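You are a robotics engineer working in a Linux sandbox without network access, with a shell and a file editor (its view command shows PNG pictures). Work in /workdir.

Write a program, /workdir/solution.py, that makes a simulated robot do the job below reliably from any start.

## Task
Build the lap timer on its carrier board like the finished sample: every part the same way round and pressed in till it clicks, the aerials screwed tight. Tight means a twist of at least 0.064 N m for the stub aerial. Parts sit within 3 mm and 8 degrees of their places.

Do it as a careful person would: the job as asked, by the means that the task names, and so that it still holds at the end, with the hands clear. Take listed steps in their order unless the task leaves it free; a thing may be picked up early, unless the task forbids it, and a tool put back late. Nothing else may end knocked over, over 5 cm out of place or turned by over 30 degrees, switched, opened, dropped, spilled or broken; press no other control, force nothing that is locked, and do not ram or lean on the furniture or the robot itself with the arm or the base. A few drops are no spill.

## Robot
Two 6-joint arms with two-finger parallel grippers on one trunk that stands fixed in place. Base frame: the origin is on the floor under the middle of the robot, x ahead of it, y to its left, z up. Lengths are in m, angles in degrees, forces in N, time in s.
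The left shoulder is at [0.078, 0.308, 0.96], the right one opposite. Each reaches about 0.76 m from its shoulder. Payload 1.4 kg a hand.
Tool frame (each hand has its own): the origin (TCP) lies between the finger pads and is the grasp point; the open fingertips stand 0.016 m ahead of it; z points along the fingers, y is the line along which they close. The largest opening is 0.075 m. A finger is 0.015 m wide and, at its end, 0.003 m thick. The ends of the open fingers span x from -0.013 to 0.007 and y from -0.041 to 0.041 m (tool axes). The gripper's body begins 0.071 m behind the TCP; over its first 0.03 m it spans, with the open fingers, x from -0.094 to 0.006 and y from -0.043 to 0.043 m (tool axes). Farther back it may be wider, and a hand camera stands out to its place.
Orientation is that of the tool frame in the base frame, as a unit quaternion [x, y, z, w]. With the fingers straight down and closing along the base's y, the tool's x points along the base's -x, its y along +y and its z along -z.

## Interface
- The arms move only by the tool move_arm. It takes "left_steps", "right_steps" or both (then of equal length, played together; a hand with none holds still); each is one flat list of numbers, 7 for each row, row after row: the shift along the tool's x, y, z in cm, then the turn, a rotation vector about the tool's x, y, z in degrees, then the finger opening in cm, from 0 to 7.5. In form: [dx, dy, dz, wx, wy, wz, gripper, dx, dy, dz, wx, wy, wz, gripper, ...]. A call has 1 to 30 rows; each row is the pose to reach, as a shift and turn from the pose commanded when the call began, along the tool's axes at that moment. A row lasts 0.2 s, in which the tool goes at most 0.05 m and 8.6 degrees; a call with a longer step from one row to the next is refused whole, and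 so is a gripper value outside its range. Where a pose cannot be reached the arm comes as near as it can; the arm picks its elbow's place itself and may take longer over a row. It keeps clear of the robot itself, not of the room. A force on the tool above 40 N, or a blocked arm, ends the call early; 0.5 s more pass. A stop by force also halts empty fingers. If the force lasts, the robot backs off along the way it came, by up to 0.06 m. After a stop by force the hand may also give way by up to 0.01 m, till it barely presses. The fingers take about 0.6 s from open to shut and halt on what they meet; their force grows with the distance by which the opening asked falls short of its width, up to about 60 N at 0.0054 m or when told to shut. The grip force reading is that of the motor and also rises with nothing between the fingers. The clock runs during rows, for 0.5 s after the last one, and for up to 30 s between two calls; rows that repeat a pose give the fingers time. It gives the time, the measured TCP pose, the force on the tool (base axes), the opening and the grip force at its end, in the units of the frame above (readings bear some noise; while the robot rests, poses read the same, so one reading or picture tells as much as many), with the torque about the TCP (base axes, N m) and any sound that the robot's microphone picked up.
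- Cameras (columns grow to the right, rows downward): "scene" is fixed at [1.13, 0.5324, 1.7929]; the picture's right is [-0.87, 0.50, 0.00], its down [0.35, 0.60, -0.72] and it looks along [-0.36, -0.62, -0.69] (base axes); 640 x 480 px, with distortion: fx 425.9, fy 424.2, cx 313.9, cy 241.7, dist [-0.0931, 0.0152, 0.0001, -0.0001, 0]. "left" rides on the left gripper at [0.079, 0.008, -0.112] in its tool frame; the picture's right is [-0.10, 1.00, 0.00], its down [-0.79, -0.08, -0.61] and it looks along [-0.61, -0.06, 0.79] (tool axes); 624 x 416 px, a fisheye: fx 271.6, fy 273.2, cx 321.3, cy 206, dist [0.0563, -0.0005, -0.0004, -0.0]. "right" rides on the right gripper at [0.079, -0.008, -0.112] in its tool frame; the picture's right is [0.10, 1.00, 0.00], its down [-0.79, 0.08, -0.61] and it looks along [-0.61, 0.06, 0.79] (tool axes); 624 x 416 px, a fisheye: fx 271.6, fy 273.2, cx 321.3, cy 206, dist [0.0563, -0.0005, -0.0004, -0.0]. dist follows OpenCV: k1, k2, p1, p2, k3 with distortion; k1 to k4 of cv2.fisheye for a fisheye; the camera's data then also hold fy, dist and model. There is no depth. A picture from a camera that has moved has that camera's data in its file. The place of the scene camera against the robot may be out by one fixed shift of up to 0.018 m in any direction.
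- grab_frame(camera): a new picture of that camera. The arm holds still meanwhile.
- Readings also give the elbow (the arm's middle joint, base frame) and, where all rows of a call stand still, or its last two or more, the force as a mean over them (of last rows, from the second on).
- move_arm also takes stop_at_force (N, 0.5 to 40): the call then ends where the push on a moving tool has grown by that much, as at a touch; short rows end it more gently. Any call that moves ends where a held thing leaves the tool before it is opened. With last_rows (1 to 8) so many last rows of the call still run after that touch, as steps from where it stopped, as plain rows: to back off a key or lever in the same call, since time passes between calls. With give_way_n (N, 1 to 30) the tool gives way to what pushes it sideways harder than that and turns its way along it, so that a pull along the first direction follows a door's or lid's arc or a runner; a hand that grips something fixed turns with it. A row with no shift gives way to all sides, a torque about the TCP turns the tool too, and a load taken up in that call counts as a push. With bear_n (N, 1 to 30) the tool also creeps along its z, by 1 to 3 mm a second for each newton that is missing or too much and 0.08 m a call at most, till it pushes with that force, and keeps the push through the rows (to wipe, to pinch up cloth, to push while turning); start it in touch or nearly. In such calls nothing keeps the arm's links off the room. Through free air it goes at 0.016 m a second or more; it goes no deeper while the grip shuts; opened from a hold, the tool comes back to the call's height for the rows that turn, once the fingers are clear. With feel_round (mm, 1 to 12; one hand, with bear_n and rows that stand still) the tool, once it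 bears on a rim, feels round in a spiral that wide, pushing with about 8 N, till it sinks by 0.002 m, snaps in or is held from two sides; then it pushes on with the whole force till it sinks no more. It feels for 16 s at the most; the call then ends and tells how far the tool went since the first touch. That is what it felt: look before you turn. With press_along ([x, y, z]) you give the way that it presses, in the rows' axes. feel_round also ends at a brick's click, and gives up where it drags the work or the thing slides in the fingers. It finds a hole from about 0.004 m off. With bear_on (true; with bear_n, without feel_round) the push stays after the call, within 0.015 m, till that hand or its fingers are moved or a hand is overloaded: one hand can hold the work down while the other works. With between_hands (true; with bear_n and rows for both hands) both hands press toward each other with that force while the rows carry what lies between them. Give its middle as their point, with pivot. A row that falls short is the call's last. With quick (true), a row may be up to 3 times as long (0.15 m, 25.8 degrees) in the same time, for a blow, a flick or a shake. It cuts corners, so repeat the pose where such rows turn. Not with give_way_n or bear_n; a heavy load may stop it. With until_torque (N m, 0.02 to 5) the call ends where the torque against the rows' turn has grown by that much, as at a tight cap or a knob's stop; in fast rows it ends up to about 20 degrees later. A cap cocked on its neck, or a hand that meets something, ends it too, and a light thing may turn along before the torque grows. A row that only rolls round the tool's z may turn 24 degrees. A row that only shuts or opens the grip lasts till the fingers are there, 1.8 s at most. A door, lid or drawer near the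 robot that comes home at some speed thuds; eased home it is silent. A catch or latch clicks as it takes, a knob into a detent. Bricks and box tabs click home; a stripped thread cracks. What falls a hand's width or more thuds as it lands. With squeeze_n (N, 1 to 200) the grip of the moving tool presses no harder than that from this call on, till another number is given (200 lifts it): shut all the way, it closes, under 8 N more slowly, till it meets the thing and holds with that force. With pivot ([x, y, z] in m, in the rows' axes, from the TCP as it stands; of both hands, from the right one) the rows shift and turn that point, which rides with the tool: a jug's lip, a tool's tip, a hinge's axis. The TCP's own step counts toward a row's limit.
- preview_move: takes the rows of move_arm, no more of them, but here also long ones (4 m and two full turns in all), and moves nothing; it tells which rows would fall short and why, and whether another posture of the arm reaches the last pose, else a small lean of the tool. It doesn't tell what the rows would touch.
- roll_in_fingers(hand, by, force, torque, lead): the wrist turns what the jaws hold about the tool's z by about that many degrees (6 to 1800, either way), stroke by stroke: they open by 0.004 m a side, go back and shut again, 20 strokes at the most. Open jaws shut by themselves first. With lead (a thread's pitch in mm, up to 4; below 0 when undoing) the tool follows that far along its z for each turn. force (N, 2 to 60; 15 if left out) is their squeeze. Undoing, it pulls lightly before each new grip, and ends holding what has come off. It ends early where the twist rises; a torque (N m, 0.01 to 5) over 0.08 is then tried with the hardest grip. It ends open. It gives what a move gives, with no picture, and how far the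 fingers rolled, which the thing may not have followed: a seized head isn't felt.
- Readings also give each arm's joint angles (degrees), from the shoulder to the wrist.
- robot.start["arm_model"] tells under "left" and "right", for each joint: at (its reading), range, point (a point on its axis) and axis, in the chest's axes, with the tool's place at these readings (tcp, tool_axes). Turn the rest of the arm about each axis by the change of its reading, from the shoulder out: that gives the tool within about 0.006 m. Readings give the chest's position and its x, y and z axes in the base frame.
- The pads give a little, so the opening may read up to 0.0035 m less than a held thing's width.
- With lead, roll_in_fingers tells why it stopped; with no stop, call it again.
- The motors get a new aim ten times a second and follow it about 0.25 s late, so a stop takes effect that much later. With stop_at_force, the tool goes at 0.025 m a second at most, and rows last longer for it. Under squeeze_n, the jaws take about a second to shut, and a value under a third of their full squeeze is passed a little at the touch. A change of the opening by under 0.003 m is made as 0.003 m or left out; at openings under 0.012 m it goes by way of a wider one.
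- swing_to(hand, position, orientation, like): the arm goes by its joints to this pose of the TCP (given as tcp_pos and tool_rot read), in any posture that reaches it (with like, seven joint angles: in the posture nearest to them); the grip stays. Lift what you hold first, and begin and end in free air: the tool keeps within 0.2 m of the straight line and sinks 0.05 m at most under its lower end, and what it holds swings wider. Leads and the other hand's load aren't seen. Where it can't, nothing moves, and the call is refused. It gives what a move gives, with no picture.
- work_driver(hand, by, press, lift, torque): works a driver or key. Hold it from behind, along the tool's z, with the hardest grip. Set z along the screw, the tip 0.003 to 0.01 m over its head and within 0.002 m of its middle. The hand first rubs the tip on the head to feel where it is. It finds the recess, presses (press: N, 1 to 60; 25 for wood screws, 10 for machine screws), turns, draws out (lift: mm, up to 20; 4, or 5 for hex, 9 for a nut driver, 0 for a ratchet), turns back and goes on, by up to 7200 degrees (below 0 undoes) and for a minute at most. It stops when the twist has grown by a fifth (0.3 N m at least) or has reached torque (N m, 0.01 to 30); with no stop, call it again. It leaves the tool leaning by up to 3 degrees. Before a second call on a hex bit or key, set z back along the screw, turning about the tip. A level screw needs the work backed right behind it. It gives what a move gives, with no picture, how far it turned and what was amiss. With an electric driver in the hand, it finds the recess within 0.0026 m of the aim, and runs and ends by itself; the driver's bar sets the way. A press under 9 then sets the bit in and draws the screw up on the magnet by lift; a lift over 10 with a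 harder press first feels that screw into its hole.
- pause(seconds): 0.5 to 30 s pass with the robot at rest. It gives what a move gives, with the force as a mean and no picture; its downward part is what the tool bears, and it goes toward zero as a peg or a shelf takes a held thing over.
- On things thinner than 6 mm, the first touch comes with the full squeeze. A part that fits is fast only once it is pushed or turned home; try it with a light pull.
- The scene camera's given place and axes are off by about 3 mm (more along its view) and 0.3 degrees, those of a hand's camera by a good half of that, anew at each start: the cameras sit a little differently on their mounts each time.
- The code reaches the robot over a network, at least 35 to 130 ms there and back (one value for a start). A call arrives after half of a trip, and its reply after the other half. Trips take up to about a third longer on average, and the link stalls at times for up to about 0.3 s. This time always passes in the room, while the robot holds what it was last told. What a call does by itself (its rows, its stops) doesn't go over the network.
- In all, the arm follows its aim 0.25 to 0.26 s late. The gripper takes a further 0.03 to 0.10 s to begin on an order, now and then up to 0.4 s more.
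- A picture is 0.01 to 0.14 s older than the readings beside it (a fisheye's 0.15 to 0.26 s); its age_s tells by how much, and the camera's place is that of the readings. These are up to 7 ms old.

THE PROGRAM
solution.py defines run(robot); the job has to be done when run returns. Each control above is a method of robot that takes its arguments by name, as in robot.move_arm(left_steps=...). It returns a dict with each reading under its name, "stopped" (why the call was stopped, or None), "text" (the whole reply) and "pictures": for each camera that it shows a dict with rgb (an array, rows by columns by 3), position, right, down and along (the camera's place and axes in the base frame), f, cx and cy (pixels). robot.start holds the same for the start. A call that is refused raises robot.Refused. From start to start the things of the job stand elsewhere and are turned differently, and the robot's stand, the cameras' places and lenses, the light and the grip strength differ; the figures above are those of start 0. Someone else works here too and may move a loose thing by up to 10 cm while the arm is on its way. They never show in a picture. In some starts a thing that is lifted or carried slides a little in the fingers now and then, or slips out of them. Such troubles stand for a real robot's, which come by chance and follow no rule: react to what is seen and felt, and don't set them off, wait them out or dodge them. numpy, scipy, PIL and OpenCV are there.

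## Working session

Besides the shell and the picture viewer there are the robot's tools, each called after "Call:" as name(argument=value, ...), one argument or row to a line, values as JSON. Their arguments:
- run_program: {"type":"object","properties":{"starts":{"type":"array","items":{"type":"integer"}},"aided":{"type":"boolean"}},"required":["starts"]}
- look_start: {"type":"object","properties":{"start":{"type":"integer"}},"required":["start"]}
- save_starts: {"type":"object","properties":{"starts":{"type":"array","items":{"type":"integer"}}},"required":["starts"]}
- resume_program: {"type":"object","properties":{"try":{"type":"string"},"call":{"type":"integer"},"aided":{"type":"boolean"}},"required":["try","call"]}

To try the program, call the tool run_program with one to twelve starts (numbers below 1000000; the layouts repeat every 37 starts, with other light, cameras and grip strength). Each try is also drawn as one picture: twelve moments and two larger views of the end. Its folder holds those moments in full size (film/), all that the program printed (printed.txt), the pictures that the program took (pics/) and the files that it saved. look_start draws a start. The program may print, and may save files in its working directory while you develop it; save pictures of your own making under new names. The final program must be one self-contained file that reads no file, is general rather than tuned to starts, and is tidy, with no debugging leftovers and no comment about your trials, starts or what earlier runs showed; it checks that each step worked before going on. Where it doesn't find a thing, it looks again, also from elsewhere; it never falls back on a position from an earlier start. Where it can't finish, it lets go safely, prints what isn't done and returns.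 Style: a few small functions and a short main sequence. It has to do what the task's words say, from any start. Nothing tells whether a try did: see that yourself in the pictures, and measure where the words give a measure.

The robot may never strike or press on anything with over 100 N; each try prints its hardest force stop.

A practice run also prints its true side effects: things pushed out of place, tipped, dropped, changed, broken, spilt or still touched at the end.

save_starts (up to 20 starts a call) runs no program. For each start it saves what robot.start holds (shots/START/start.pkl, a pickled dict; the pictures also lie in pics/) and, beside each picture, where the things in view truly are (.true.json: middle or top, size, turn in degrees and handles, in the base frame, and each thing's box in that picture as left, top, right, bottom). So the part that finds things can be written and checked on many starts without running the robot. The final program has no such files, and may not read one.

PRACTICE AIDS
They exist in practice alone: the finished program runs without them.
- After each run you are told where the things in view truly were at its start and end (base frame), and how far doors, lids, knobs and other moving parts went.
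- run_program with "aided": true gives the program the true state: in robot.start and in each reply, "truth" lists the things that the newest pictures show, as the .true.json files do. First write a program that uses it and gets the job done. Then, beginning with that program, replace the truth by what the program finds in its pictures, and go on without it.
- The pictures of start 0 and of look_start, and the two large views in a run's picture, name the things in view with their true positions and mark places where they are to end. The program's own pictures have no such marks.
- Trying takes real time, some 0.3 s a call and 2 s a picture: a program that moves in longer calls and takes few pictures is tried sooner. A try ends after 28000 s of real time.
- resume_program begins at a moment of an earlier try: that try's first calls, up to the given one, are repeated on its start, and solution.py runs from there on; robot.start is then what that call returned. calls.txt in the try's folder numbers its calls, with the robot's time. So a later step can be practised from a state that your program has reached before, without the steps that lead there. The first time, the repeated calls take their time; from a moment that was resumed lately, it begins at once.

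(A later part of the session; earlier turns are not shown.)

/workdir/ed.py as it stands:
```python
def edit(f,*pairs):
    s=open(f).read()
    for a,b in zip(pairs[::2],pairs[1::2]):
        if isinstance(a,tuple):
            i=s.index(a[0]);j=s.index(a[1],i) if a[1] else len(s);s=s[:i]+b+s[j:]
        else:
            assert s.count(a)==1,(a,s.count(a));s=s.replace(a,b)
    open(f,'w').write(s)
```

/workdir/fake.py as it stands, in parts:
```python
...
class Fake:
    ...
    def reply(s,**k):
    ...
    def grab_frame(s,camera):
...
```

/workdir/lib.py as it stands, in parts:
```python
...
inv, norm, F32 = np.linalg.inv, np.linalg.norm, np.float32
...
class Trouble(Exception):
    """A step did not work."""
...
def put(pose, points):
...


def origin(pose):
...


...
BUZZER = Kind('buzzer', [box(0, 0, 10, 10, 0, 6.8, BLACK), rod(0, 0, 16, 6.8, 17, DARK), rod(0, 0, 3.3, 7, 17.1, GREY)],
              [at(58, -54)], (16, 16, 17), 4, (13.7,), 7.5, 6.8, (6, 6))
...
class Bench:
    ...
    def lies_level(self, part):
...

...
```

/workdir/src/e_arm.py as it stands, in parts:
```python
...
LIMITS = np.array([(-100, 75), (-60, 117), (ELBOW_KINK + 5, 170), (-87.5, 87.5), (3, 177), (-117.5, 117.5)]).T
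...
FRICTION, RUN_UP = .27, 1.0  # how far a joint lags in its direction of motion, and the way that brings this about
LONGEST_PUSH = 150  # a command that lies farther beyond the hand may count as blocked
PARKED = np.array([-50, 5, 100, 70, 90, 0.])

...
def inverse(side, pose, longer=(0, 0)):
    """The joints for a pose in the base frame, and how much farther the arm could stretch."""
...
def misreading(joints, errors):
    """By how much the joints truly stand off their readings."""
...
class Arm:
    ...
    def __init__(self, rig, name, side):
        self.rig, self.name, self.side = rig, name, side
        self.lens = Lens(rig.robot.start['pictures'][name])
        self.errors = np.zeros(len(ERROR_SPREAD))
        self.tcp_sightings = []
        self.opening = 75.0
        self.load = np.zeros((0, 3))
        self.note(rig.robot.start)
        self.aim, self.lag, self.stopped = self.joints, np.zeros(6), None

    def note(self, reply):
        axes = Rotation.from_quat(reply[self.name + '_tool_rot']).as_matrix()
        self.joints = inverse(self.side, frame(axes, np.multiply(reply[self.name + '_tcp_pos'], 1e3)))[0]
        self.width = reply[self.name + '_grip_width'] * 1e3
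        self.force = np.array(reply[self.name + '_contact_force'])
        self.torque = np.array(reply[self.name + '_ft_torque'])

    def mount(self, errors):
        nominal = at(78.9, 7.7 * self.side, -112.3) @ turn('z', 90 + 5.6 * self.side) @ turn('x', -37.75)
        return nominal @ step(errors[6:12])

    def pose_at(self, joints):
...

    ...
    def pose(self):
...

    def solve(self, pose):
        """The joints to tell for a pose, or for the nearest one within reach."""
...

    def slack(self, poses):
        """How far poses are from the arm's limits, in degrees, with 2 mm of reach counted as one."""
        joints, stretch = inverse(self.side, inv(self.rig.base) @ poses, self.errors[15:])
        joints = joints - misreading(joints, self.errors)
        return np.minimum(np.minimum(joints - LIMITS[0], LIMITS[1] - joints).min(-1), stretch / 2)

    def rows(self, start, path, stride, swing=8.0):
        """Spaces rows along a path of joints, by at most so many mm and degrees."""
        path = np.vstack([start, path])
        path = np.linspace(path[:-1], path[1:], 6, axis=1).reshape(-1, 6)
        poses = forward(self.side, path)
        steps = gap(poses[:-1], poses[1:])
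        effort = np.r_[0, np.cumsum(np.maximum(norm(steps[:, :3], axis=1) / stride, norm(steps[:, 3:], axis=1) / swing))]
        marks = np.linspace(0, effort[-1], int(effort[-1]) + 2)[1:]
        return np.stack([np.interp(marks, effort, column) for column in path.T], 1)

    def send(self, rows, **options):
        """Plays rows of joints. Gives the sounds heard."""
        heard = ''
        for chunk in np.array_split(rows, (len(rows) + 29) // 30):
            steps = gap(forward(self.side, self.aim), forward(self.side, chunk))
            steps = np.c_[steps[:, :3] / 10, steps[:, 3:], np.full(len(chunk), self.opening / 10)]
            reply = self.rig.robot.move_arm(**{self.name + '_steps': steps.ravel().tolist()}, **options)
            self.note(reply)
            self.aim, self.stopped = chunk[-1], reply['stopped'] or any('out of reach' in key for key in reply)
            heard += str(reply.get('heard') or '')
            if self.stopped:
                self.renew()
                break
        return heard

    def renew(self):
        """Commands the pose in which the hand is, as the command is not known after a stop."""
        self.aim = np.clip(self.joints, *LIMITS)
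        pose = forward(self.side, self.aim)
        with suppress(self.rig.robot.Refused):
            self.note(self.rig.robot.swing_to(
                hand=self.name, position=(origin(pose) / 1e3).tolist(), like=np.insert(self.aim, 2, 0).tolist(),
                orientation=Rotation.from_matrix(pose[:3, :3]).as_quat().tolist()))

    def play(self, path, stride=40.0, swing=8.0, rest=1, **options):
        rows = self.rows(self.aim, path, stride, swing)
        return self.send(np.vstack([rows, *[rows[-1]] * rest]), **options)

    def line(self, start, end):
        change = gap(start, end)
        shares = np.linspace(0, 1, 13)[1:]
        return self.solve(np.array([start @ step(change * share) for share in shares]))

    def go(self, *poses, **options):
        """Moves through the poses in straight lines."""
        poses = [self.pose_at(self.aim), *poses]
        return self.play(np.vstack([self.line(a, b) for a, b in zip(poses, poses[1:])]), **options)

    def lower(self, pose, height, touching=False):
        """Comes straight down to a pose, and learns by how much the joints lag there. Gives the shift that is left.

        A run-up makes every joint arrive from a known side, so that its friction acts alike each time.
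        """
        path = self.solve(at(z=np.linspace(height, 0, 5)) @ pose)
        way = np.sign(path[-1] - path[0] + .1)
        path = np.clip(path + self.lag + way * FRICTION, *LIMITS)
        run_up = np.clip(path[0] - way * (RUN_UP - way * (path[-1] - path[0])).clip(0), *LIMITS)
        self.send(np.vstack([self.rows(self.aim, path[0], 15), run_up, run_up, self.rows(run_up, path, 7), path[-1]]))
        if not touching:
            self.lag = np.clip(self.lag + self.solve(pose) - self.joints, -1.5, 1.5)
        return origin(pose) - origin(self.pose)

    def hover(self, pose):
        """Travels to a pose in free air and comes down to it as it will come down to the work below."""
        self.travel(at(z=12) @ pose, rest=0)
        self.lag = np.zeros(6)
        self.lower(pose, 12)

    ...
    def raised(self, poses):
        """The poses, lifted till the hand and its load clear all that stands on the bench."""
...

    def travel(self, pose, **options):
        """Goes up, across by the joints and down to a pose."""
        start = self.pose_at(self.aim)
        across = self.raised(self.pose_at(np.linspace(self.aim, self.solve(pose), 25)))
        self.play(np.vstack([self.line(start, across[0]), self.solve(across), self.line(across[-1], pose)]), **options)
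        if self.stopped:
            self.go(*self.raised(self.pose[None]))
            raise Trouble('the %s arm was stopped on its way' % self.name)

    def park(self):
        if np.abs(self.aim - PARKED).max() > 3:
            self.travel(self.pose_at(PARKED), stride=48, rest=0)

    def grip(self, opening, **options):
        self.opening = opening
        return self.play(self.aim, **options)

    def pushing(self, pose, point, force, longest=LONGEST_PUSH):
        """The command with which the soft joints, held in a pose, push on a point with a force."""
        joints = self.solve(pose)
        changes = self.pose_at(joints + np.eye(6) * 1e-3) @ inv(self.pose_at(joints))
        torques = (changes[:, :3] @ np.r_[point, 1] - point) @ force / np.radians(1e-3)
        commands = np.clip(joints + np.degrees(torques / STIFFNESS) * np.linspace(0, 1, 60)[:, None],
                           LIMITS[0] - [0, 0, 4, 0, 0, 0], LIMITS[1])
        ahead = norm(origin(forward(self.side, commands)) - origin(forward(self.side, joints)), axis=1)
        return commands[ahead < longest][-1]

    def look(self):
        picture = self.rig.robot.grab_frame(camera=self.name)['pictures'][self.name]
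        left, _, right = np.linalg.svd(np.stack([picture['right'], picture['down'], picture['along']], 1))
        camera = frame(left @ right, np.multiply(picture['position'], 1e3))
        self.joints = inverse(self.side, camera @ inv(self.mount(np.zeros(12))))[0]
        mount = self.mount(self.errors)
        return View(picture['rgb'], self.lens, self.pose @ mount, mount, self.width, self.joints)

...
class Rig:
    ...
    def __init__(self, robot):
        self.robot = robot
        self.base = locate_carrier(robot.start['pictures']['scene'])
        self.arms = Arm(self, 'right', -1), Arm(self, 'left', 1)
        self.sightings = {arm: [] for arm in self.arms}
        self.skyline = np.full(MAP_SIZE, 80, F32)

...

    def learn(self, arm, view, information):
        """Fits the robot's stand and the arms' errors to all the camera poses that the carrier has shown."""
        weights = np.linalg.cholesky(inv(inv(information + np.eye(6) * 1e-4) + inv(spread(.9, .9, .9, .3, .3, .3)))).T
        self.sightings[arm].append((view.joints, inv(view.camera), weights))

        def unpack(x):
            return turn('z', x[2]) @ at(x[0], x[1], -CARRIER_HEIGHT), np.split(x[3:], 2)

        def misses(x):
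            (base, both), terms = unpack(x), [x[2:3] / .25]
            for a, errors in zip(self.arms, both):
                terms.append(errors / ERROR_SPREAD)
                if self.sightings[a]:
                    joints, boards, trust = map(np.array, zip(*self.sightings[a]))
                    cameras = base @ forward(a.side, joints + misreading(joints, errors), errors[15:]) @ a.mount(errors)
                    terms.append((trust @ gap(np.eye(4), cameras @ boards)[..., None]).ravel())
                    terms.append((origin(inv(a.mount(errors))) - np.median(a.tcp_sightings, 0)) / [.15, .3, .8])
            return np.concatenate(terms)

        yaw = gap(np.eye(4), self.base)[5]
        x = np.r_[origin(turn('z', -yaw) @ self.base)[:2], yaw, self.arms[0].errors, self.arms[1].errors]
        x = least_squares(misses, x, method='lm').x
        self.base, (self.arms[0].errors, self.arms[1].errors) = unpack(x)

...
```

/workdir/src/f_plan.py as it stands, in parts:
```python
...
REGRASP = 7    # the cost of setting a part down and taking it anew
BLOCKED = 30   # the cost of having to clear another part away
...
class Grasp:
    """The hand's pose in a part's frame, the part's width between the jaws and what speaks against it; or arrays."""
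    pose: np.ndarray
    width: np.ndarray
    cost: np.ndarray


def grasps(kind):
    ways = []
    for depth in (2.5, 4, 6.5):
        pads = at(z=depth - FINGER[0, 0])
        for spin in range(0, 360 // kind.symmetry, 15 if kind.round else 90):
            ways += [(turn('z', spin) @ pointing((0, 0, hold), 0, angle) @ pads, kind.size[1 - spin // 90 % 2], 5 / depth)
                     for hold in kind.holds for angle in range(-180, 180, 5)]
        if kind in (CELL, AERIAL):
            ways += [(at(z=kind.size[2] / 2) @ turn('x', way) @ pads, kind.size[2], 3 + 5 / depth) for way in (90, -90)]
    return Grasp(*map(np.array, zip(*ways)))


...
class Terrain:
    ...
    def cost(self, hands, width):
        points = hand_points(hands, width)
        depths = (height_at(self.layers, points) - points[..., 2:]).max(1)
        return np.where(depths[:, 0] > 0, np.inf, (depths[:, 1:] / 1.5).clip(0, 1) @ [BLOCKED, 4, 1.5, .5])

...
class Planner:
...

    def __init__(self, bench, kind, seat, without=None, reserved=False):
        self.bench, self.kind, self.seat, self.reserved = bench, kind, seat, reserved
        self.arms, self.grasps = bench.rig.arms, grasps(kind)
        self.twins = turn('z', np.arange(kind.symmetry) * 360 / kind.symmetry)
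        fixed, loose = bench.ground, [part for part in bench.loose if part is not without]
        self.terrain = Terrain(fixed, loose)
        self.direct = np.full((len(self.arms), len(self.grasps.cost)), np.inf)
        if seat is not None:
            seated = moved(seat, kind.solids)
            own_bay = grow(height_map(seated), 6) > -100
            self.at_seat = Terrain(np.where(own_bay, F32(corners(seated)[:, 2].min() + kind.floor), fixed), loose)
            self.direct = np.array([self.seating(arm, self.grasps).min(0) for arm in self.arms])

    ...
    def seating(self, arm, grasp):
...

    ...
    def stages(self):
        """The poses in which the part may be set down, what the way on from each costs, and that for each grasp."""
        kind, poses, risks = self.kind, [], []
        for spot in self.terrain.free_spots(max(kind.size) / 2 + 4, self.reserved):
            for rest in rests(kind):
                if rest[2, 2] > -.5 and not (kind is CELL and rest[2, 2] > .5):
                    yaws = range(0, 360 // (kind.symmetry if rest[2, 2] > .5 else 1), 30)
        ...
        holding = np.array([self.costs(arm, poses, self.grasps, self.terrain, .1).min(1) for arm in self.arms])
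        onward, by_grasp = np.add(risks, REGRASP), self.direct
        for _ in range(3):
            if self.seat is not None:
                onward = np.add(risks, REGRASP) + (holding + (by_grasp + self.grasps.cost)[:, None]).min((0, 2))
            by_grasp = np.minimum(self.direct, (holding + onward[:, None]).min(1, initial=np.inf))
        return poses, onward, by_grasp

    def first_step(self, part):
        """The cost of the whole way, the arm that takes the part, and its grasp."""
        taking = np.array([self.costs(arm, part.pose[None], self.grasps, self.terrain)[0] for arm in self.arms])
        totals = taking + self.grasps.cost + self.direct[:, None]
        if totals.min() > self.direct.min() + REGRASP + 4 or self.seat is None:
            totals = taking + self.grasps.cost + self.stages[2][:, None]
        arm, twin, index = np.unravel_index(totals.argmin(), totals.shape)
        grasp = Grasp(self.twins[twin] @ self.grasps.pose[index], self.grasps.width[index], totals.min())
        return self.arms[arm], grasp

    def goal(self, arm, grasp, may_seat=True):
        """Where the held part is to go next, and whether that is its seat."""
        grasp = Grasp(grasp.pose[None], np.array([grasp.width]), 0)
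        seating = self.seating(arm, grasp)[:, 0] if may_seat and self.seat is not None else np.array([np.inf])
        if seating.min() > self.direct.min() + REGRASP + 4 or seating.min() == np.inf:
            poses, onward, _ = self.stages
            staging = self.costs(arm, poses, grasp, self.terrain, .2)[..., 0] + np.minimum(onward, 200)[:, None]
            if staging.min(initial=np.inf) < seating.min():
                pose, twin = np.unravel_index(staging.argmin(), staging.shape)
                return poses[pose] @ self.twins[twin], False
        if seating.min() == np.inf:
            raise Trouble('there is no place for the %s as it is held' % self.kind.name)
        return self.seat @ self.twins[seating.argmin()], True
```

```bash
cd /workdir && export OMP_NUM_THREADS=1 OPENBLAS_NUM_THREADS=1 && cp -r src old/src_027 && cat > e1.py <<'EOF'
from ed import edit
edit('src/e_arm.py',
"LONGEST_PUSH = 150  # a command that lies farther beyond the hand may count as blocked\n",
"LONGEST_PUSH = 300  # how far a command may lie beyond the hand\n"
"TRUNK = np.array([(97, 0, -125, 1), (-95, 0, -85, 1)]), (170, 215)  # two points of the hand and the least x for each\n",
"        self.load = np.zeros((0, 3))\n        self.note(rig.robot.start)",
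"        self.load, self.heard = np.zeros((0, 3)), ''\n        self.note(rig.robot.start)",
("        self.force = np.array(reply","    def mount"),
"        self.heard += str(reply.get('heard') or '')\n        self.rig.time = reply['time']\n\n",
("        joints, stretch = inverse(self.side, inv(self.rig.base) @ poses","    def rows"),
'''        poses = inv(self.rig.base) @ poses
        joints, stretch = inverse(self.side, poses, self.errors[15:])
        joints = joints - misreading(joints, self.errors)
        room = np.minimum(stretch, (poses[..., 0, :] @ TRUNK[0].T - TRUNK[1]).min(-1))
        return np.minimum(np.minimum(joints - LIMITS[0], LIMITS[1] - joints).min(-1), room / 2)

''',
'''        """Plays rows of joints. Gives the sounds heard."""
        heard = ''
''','''        """Plays rows of joints."""
''',
('''            self.aim, self.stopped = chunk[-1]''','    def renew'),
'''            self.aim, self.stopped = chunk[-1], reply['stopped']
            if self.stopped or any('out of reach' in key for key in reply):
                self.renew()
                break

''',
'''        return self.send(np.vstack([rows, *[rows[-1]] * rest]), **options)
''','''        self.send(np.vstack([rows, *[rows[-1]] * rest]), **options)

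    def sweep(self, commands, counts):
        """Goes through the commands in so many rows each. An arm that strains counts as blocked where a call ends."""
        ends = np.vstack([self.aim, commands])
        self.send(np.vstack([np.linspace(a, b, max(count, len(self.rows(a, b, 45))) + 1)[1:]
                             for a, b, count in zip(ends, ends[1:], counts)]))
''',
"        return self.play(np.vstack([self.line(a, b)","        self.play(np.vstack([self.line(a, b)",
('''        if not touching:
            self.lag''','    def hover'),
'''        miss = origin(pose) - origin(self.pose)
        if not touching and np.abs(miss).max() < 5:
            self.lag = np.clip(self.lag + self.solve(pose) - self.joints, -1.5, 1.5)
        return miss

''',
('''    def travel(self''','    def park'),
'''    def rise(self, stride=20):
        self.go(*self.raised(self.pose[None]), stride=stride, rest=0)

    def travel(self, pose, **options):
        """Goes up, across by the joints and down to a pose."""
        for _ in range(3):
            start, goal = self.pose_at(self.aim), self.solve(pose)
            across = self.raised(self.pose_at(np.linspace(self.aim, goal, 25)))
            self.play(np.vstack([self.line(start, across[0]), self.solve(across), self.line(across[-1], pose)]), **options)
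            if self.stopped or np.abs(self.aim - goal).max() < 4:
                break
        if self.stopped:
            raise Trouble('the %s arm was stopped on its way' % self.name)

''',
"        return self.play(self.aim, **options)","        self.play(self.aim, **options)",
"    def pushing(self, pose, point, force, longest=LONGEST_PUSH):","    def pushing(self, pose, point, force):",
"commands[ahead < longest][-1]","commands[ahead < LONGEST_PUSH][-1]",
"        picture = self.rig.robot.grab_frame(camera=self.name)['pictures'][self.name]\n",
"        reply = self.rig.robot.grab_frame(camera=self.name)\n        picture = reply['pictures'][self.name]\n        self.heard += str(reply.get('heard') or '')\n",
"        self.robot = robot\n","        self.robot, self.time = robot, 0.0\n",
'''    def learn(self''','''    def arm_near(self, point):
        return self.arms[int(put(inv(self.base), point)[1] > 0)]

    def learn(self''',
)
edit('src/f_plan.py',
'''    cost: np.ndarray


def grasps''','''    cost: np.ndarray


@cache
def grasps''',
"    for depth in (2.5, 4, 6.5):","    for depth in (1.2, 2.5, 4, 6.5):",
"    return Grasp(*map(np.array, zip(*ways)))",
'''    poses, widths, costs = map(np.array, zip(*ways))
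    if kind is BUZZER:  # its square plug shows only from the side
        costs = costs + 8 * (poses[:, 2, 0] + .3).clip(0)
    return Grasp(poses, widths, costs)''',
"np.where(depths[:, 0] > 0, np.inf, (depths[:, 1:] / 1.5).clip(0, 1) @ [BLOCKED, 4, 1.5, .5])",
"np.where(depths[:, 0] > 3, np.inf, (depths / 1.5).clip(0, [2, 1, 1, 1, 1]) @ [10, BLOCKED, 4, 1.5, .5])",
"    def __init__(self, bench, kind, seat, without=None, reserved=False):","    def __init__(self, bench, kind, seat, without, reserved=False):",
"if part is not without]","if part not in without]",
('    def first_step',None),
'''    def first_step(self, part):
        """The arm that takes the part and its grasp, with the cost of the whole way."""
        taking = np.array([self.costs(arm, part.pose[None], self.grasps, self.terrain)[0] for arm in self.arms])
        totals = taking + self.grasps.cost + self.direct[:, None]
        if not self.kind.round and not self.bench.lies_level(part):  # its tilt is too unsure to fit it as it is taken
            totals = taking + self.grasps.cost + self.stages[2][:, None]
        elif totals.min() > self.direct.min() + REGRASP + 4 or self.seat is None:
            totals = taking + self.grasps.cost + np.minimum(self.direct, self.stages[2])[:, None]
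        arm, twin, index = np.unravel_index(totals.argmin(), totals.shape)
        seats = totals.min() >= (taking + self.grasps.cost + self.direct[:, None])[arm, twin, index] - 1e-3
        grasp = Grasp(self.twins[twin] @ self.grasps.pose[index], self.grasps.width[index], totals.min())
        return self.arms[arm], grasp, seats and (self.kind.round or self.bench.lies_level(part))

    def best_seat(self, arm, pose, width):
        """The seat in the turn that suits a grasp best, or None if the grasp is of no use there."""
        costs = self.seating(arm, Grasp(pose[None], np.array([width]), 0))[:, 0]
        return self.twins[costs.argmin()] if costs.min() < self.direct.min() + 25 else None

    def best_stage(self, arm, pose, width):
        """Where a part is best set down from a grasp, or None."""
        poses, onward, _ = self.stages
        costs = self.costs(arm, poses, Grasp(pose[None], np.array([width]), 0), self.terrain, .25)[..., 0]
        costs = costs + np.minimum(onward, 200)[:, None]
        if costs.min(initial=np.inf) < np.inf:
            stage, twin = np.unravel_index(costs.argmin(), costs.shape)
            return poses[stage] @ self.twins[twin]
''',
('        onward, by_grasp = np.add','        return poses, onward'),
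'''        onward, by_grasp = np.add(risks, REGRASP), self.direct
        for _ in range(3):
            if self.seat is not None:
                best = np.minimum(self.direct, by_grasp) + self.grasps.cost
                onward = np.add(risks, REGRASP) + (holding + best[:, None]).min((0, 2))
            by_grasp = (holding + onward[:, None]).min(1, initial=np.inf)
''',
)
EOF
python e1.py && sed -n 95,160p src/f_plan.py
```

```text
        place, hands, slack = place[:, slack > 1], hands[slack > 1], slack[slack > 1]
        pitched, leant = hands[:, 2, 0] ** 2, hands[:, 2, 1] ** 2
        cost = 3 * pitched + 20 * (pitched - .6).clip(0) + 12 * leant + 4 * (1 - slack / 14).clip(0) ** 2
        for width in np.unique(grasp.width):
            these = np.flatnonzero(grasp.width[place[2]] == width)
            for chunk in np.array_split(these, len(these) // 3000 + 1):
                cost[chunk] += terrain.cost(hands[chunk], width)
        for failed in self.bench.failures:
            cost += 5 * np.exp(-(((hands - failed)[:, :3] / [.6, .6, .6, 25]) ** 2).sum((1, 2)))
        table = np.full(upward.shape[1:], np.inf, F32)
        table[tuple(place)] = cost
        return table

    def seating(self, arm, grasp):
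        by_the_ends = abs(grasp.pose[:, 2, 1]) > .5
        costs = self.costs(arm, self.seat[None], grasp, self.at_seat)[0] + np.where(by_the_ends, np.inf, 0)
        if self.kind is AERIAL:  # the hand needs room to turn it clockwise
            worst = np.maximum.accumulate([np.roll(costs, turns, 0) for turns in range(9)])
            costs = worst[2] + 1.5 * (worst[3:] > costs + 6).sum(0)
        return costs

    @cached_property
    def stages(self):
        """The poses in which the part may be set down, what the way on from each costs, and that for each grasp."""
        kind, poses, risks = self.kind, [], []
        for spot in self.terrain.free_spots(max(kind.size) / 2 + 4, self.reserved):
            for rest in rests(kind):
                if rest[2, 2] > -.5 and not (kind is CELL and rest[2, 2] > .5):
                    yaws = range(0, 360 // (kind.symmetry if rest[2, 2] > .5 else 1), 30)
                    poses += [at(*spot) @ turn('z', yaw) @ rest for yaw in yaws]
                    risks += [0 if np.allclose(rest, rests(kind)[0]) or kind is FUSE else 5] * len(yaws)
        poses = np.array(poses).reshape(-1, 4, 4)
        holding = np.array([self.costs(arm, poses, self.grasps, self.terrain, .1).min(1) for arm in self.arms])
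        onward, by_grasp = np.add(risks, REGRASP), self.direct
        for _ in range(3):
            if self.seat is not None:
                best = np.minimum(self.direct, by_grasp) + self.grasps.cost
                onward = np.add(risks, REGRASP) + (holding + best[:, None]).min((0, 2))
            by_grasp = (holding + onward[:, None]).min(1, initial=np.inf)
        return poses, onward, by_grasp

    def first_step(self, part):
        """The arm that takes the part and its grasp, with the cost of the whole way."""
        taking = np.array([self.costs(arm, part.pose[None], self.grasps, self.terrain)[0] for arm in self.arms])
        totals = taking + self.grasps.cost + self.direct[:, None]
        if not self.kind.round and not self.bench.lies_level(part):  # its tilt is too unsure to fit it as it is taken
            totals = taking + self.grasps.cost + self.stages[2][:, None]
        elif totals.min() > self.direct.min() + REGRASP + 4 or self.seat is None:
            totals = taking + self.grasps.cost + np.minimum(self.direct, self.stages[2])[:, None]
        arm, twin, index = np.unravel_index(totals.argmin(), totals.shape)
        seats = totals.min() >= (taking + self.grasps.cost + self.direct[:, None])[arm, twin, index] - 1e-3
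        grasp = Grasp(self.twins[twin] @ self.grasps.pose[index], self.grasps.width[index], totals.min())
        return self.arms[arm], grasp, seats and (self.kind.round or self.bench.lies_level(part))

    def best_seat(self, arm, pose, width):
        """The seat in the turn that suits a grasp best, or None if the grasp is of no use there."""
        costs = self.seating(arm, Grasp(pose[None], np.array([width]), 0))[:, 0]
        return self.twins[costs.argmin()] if costs.min() < self.direct.min() + 25 else None

    def best_stage(self, arm, pose, width):
        """Where a part is best set down from a grasp, or None."""
        poses, onward, _ = self.stages
        costs = self.costs(arm, poses, Grasp(pose[None], np.array([width]), 0), self.terrain, .25)[..., 0]
        costs = costs + np.minimum(onward, 200)[:, None]
        if costs.min(initial=np.inf) < np.inf:
            stage, twin = np.unravel_index(costs.argmin(), costs.shape)
```

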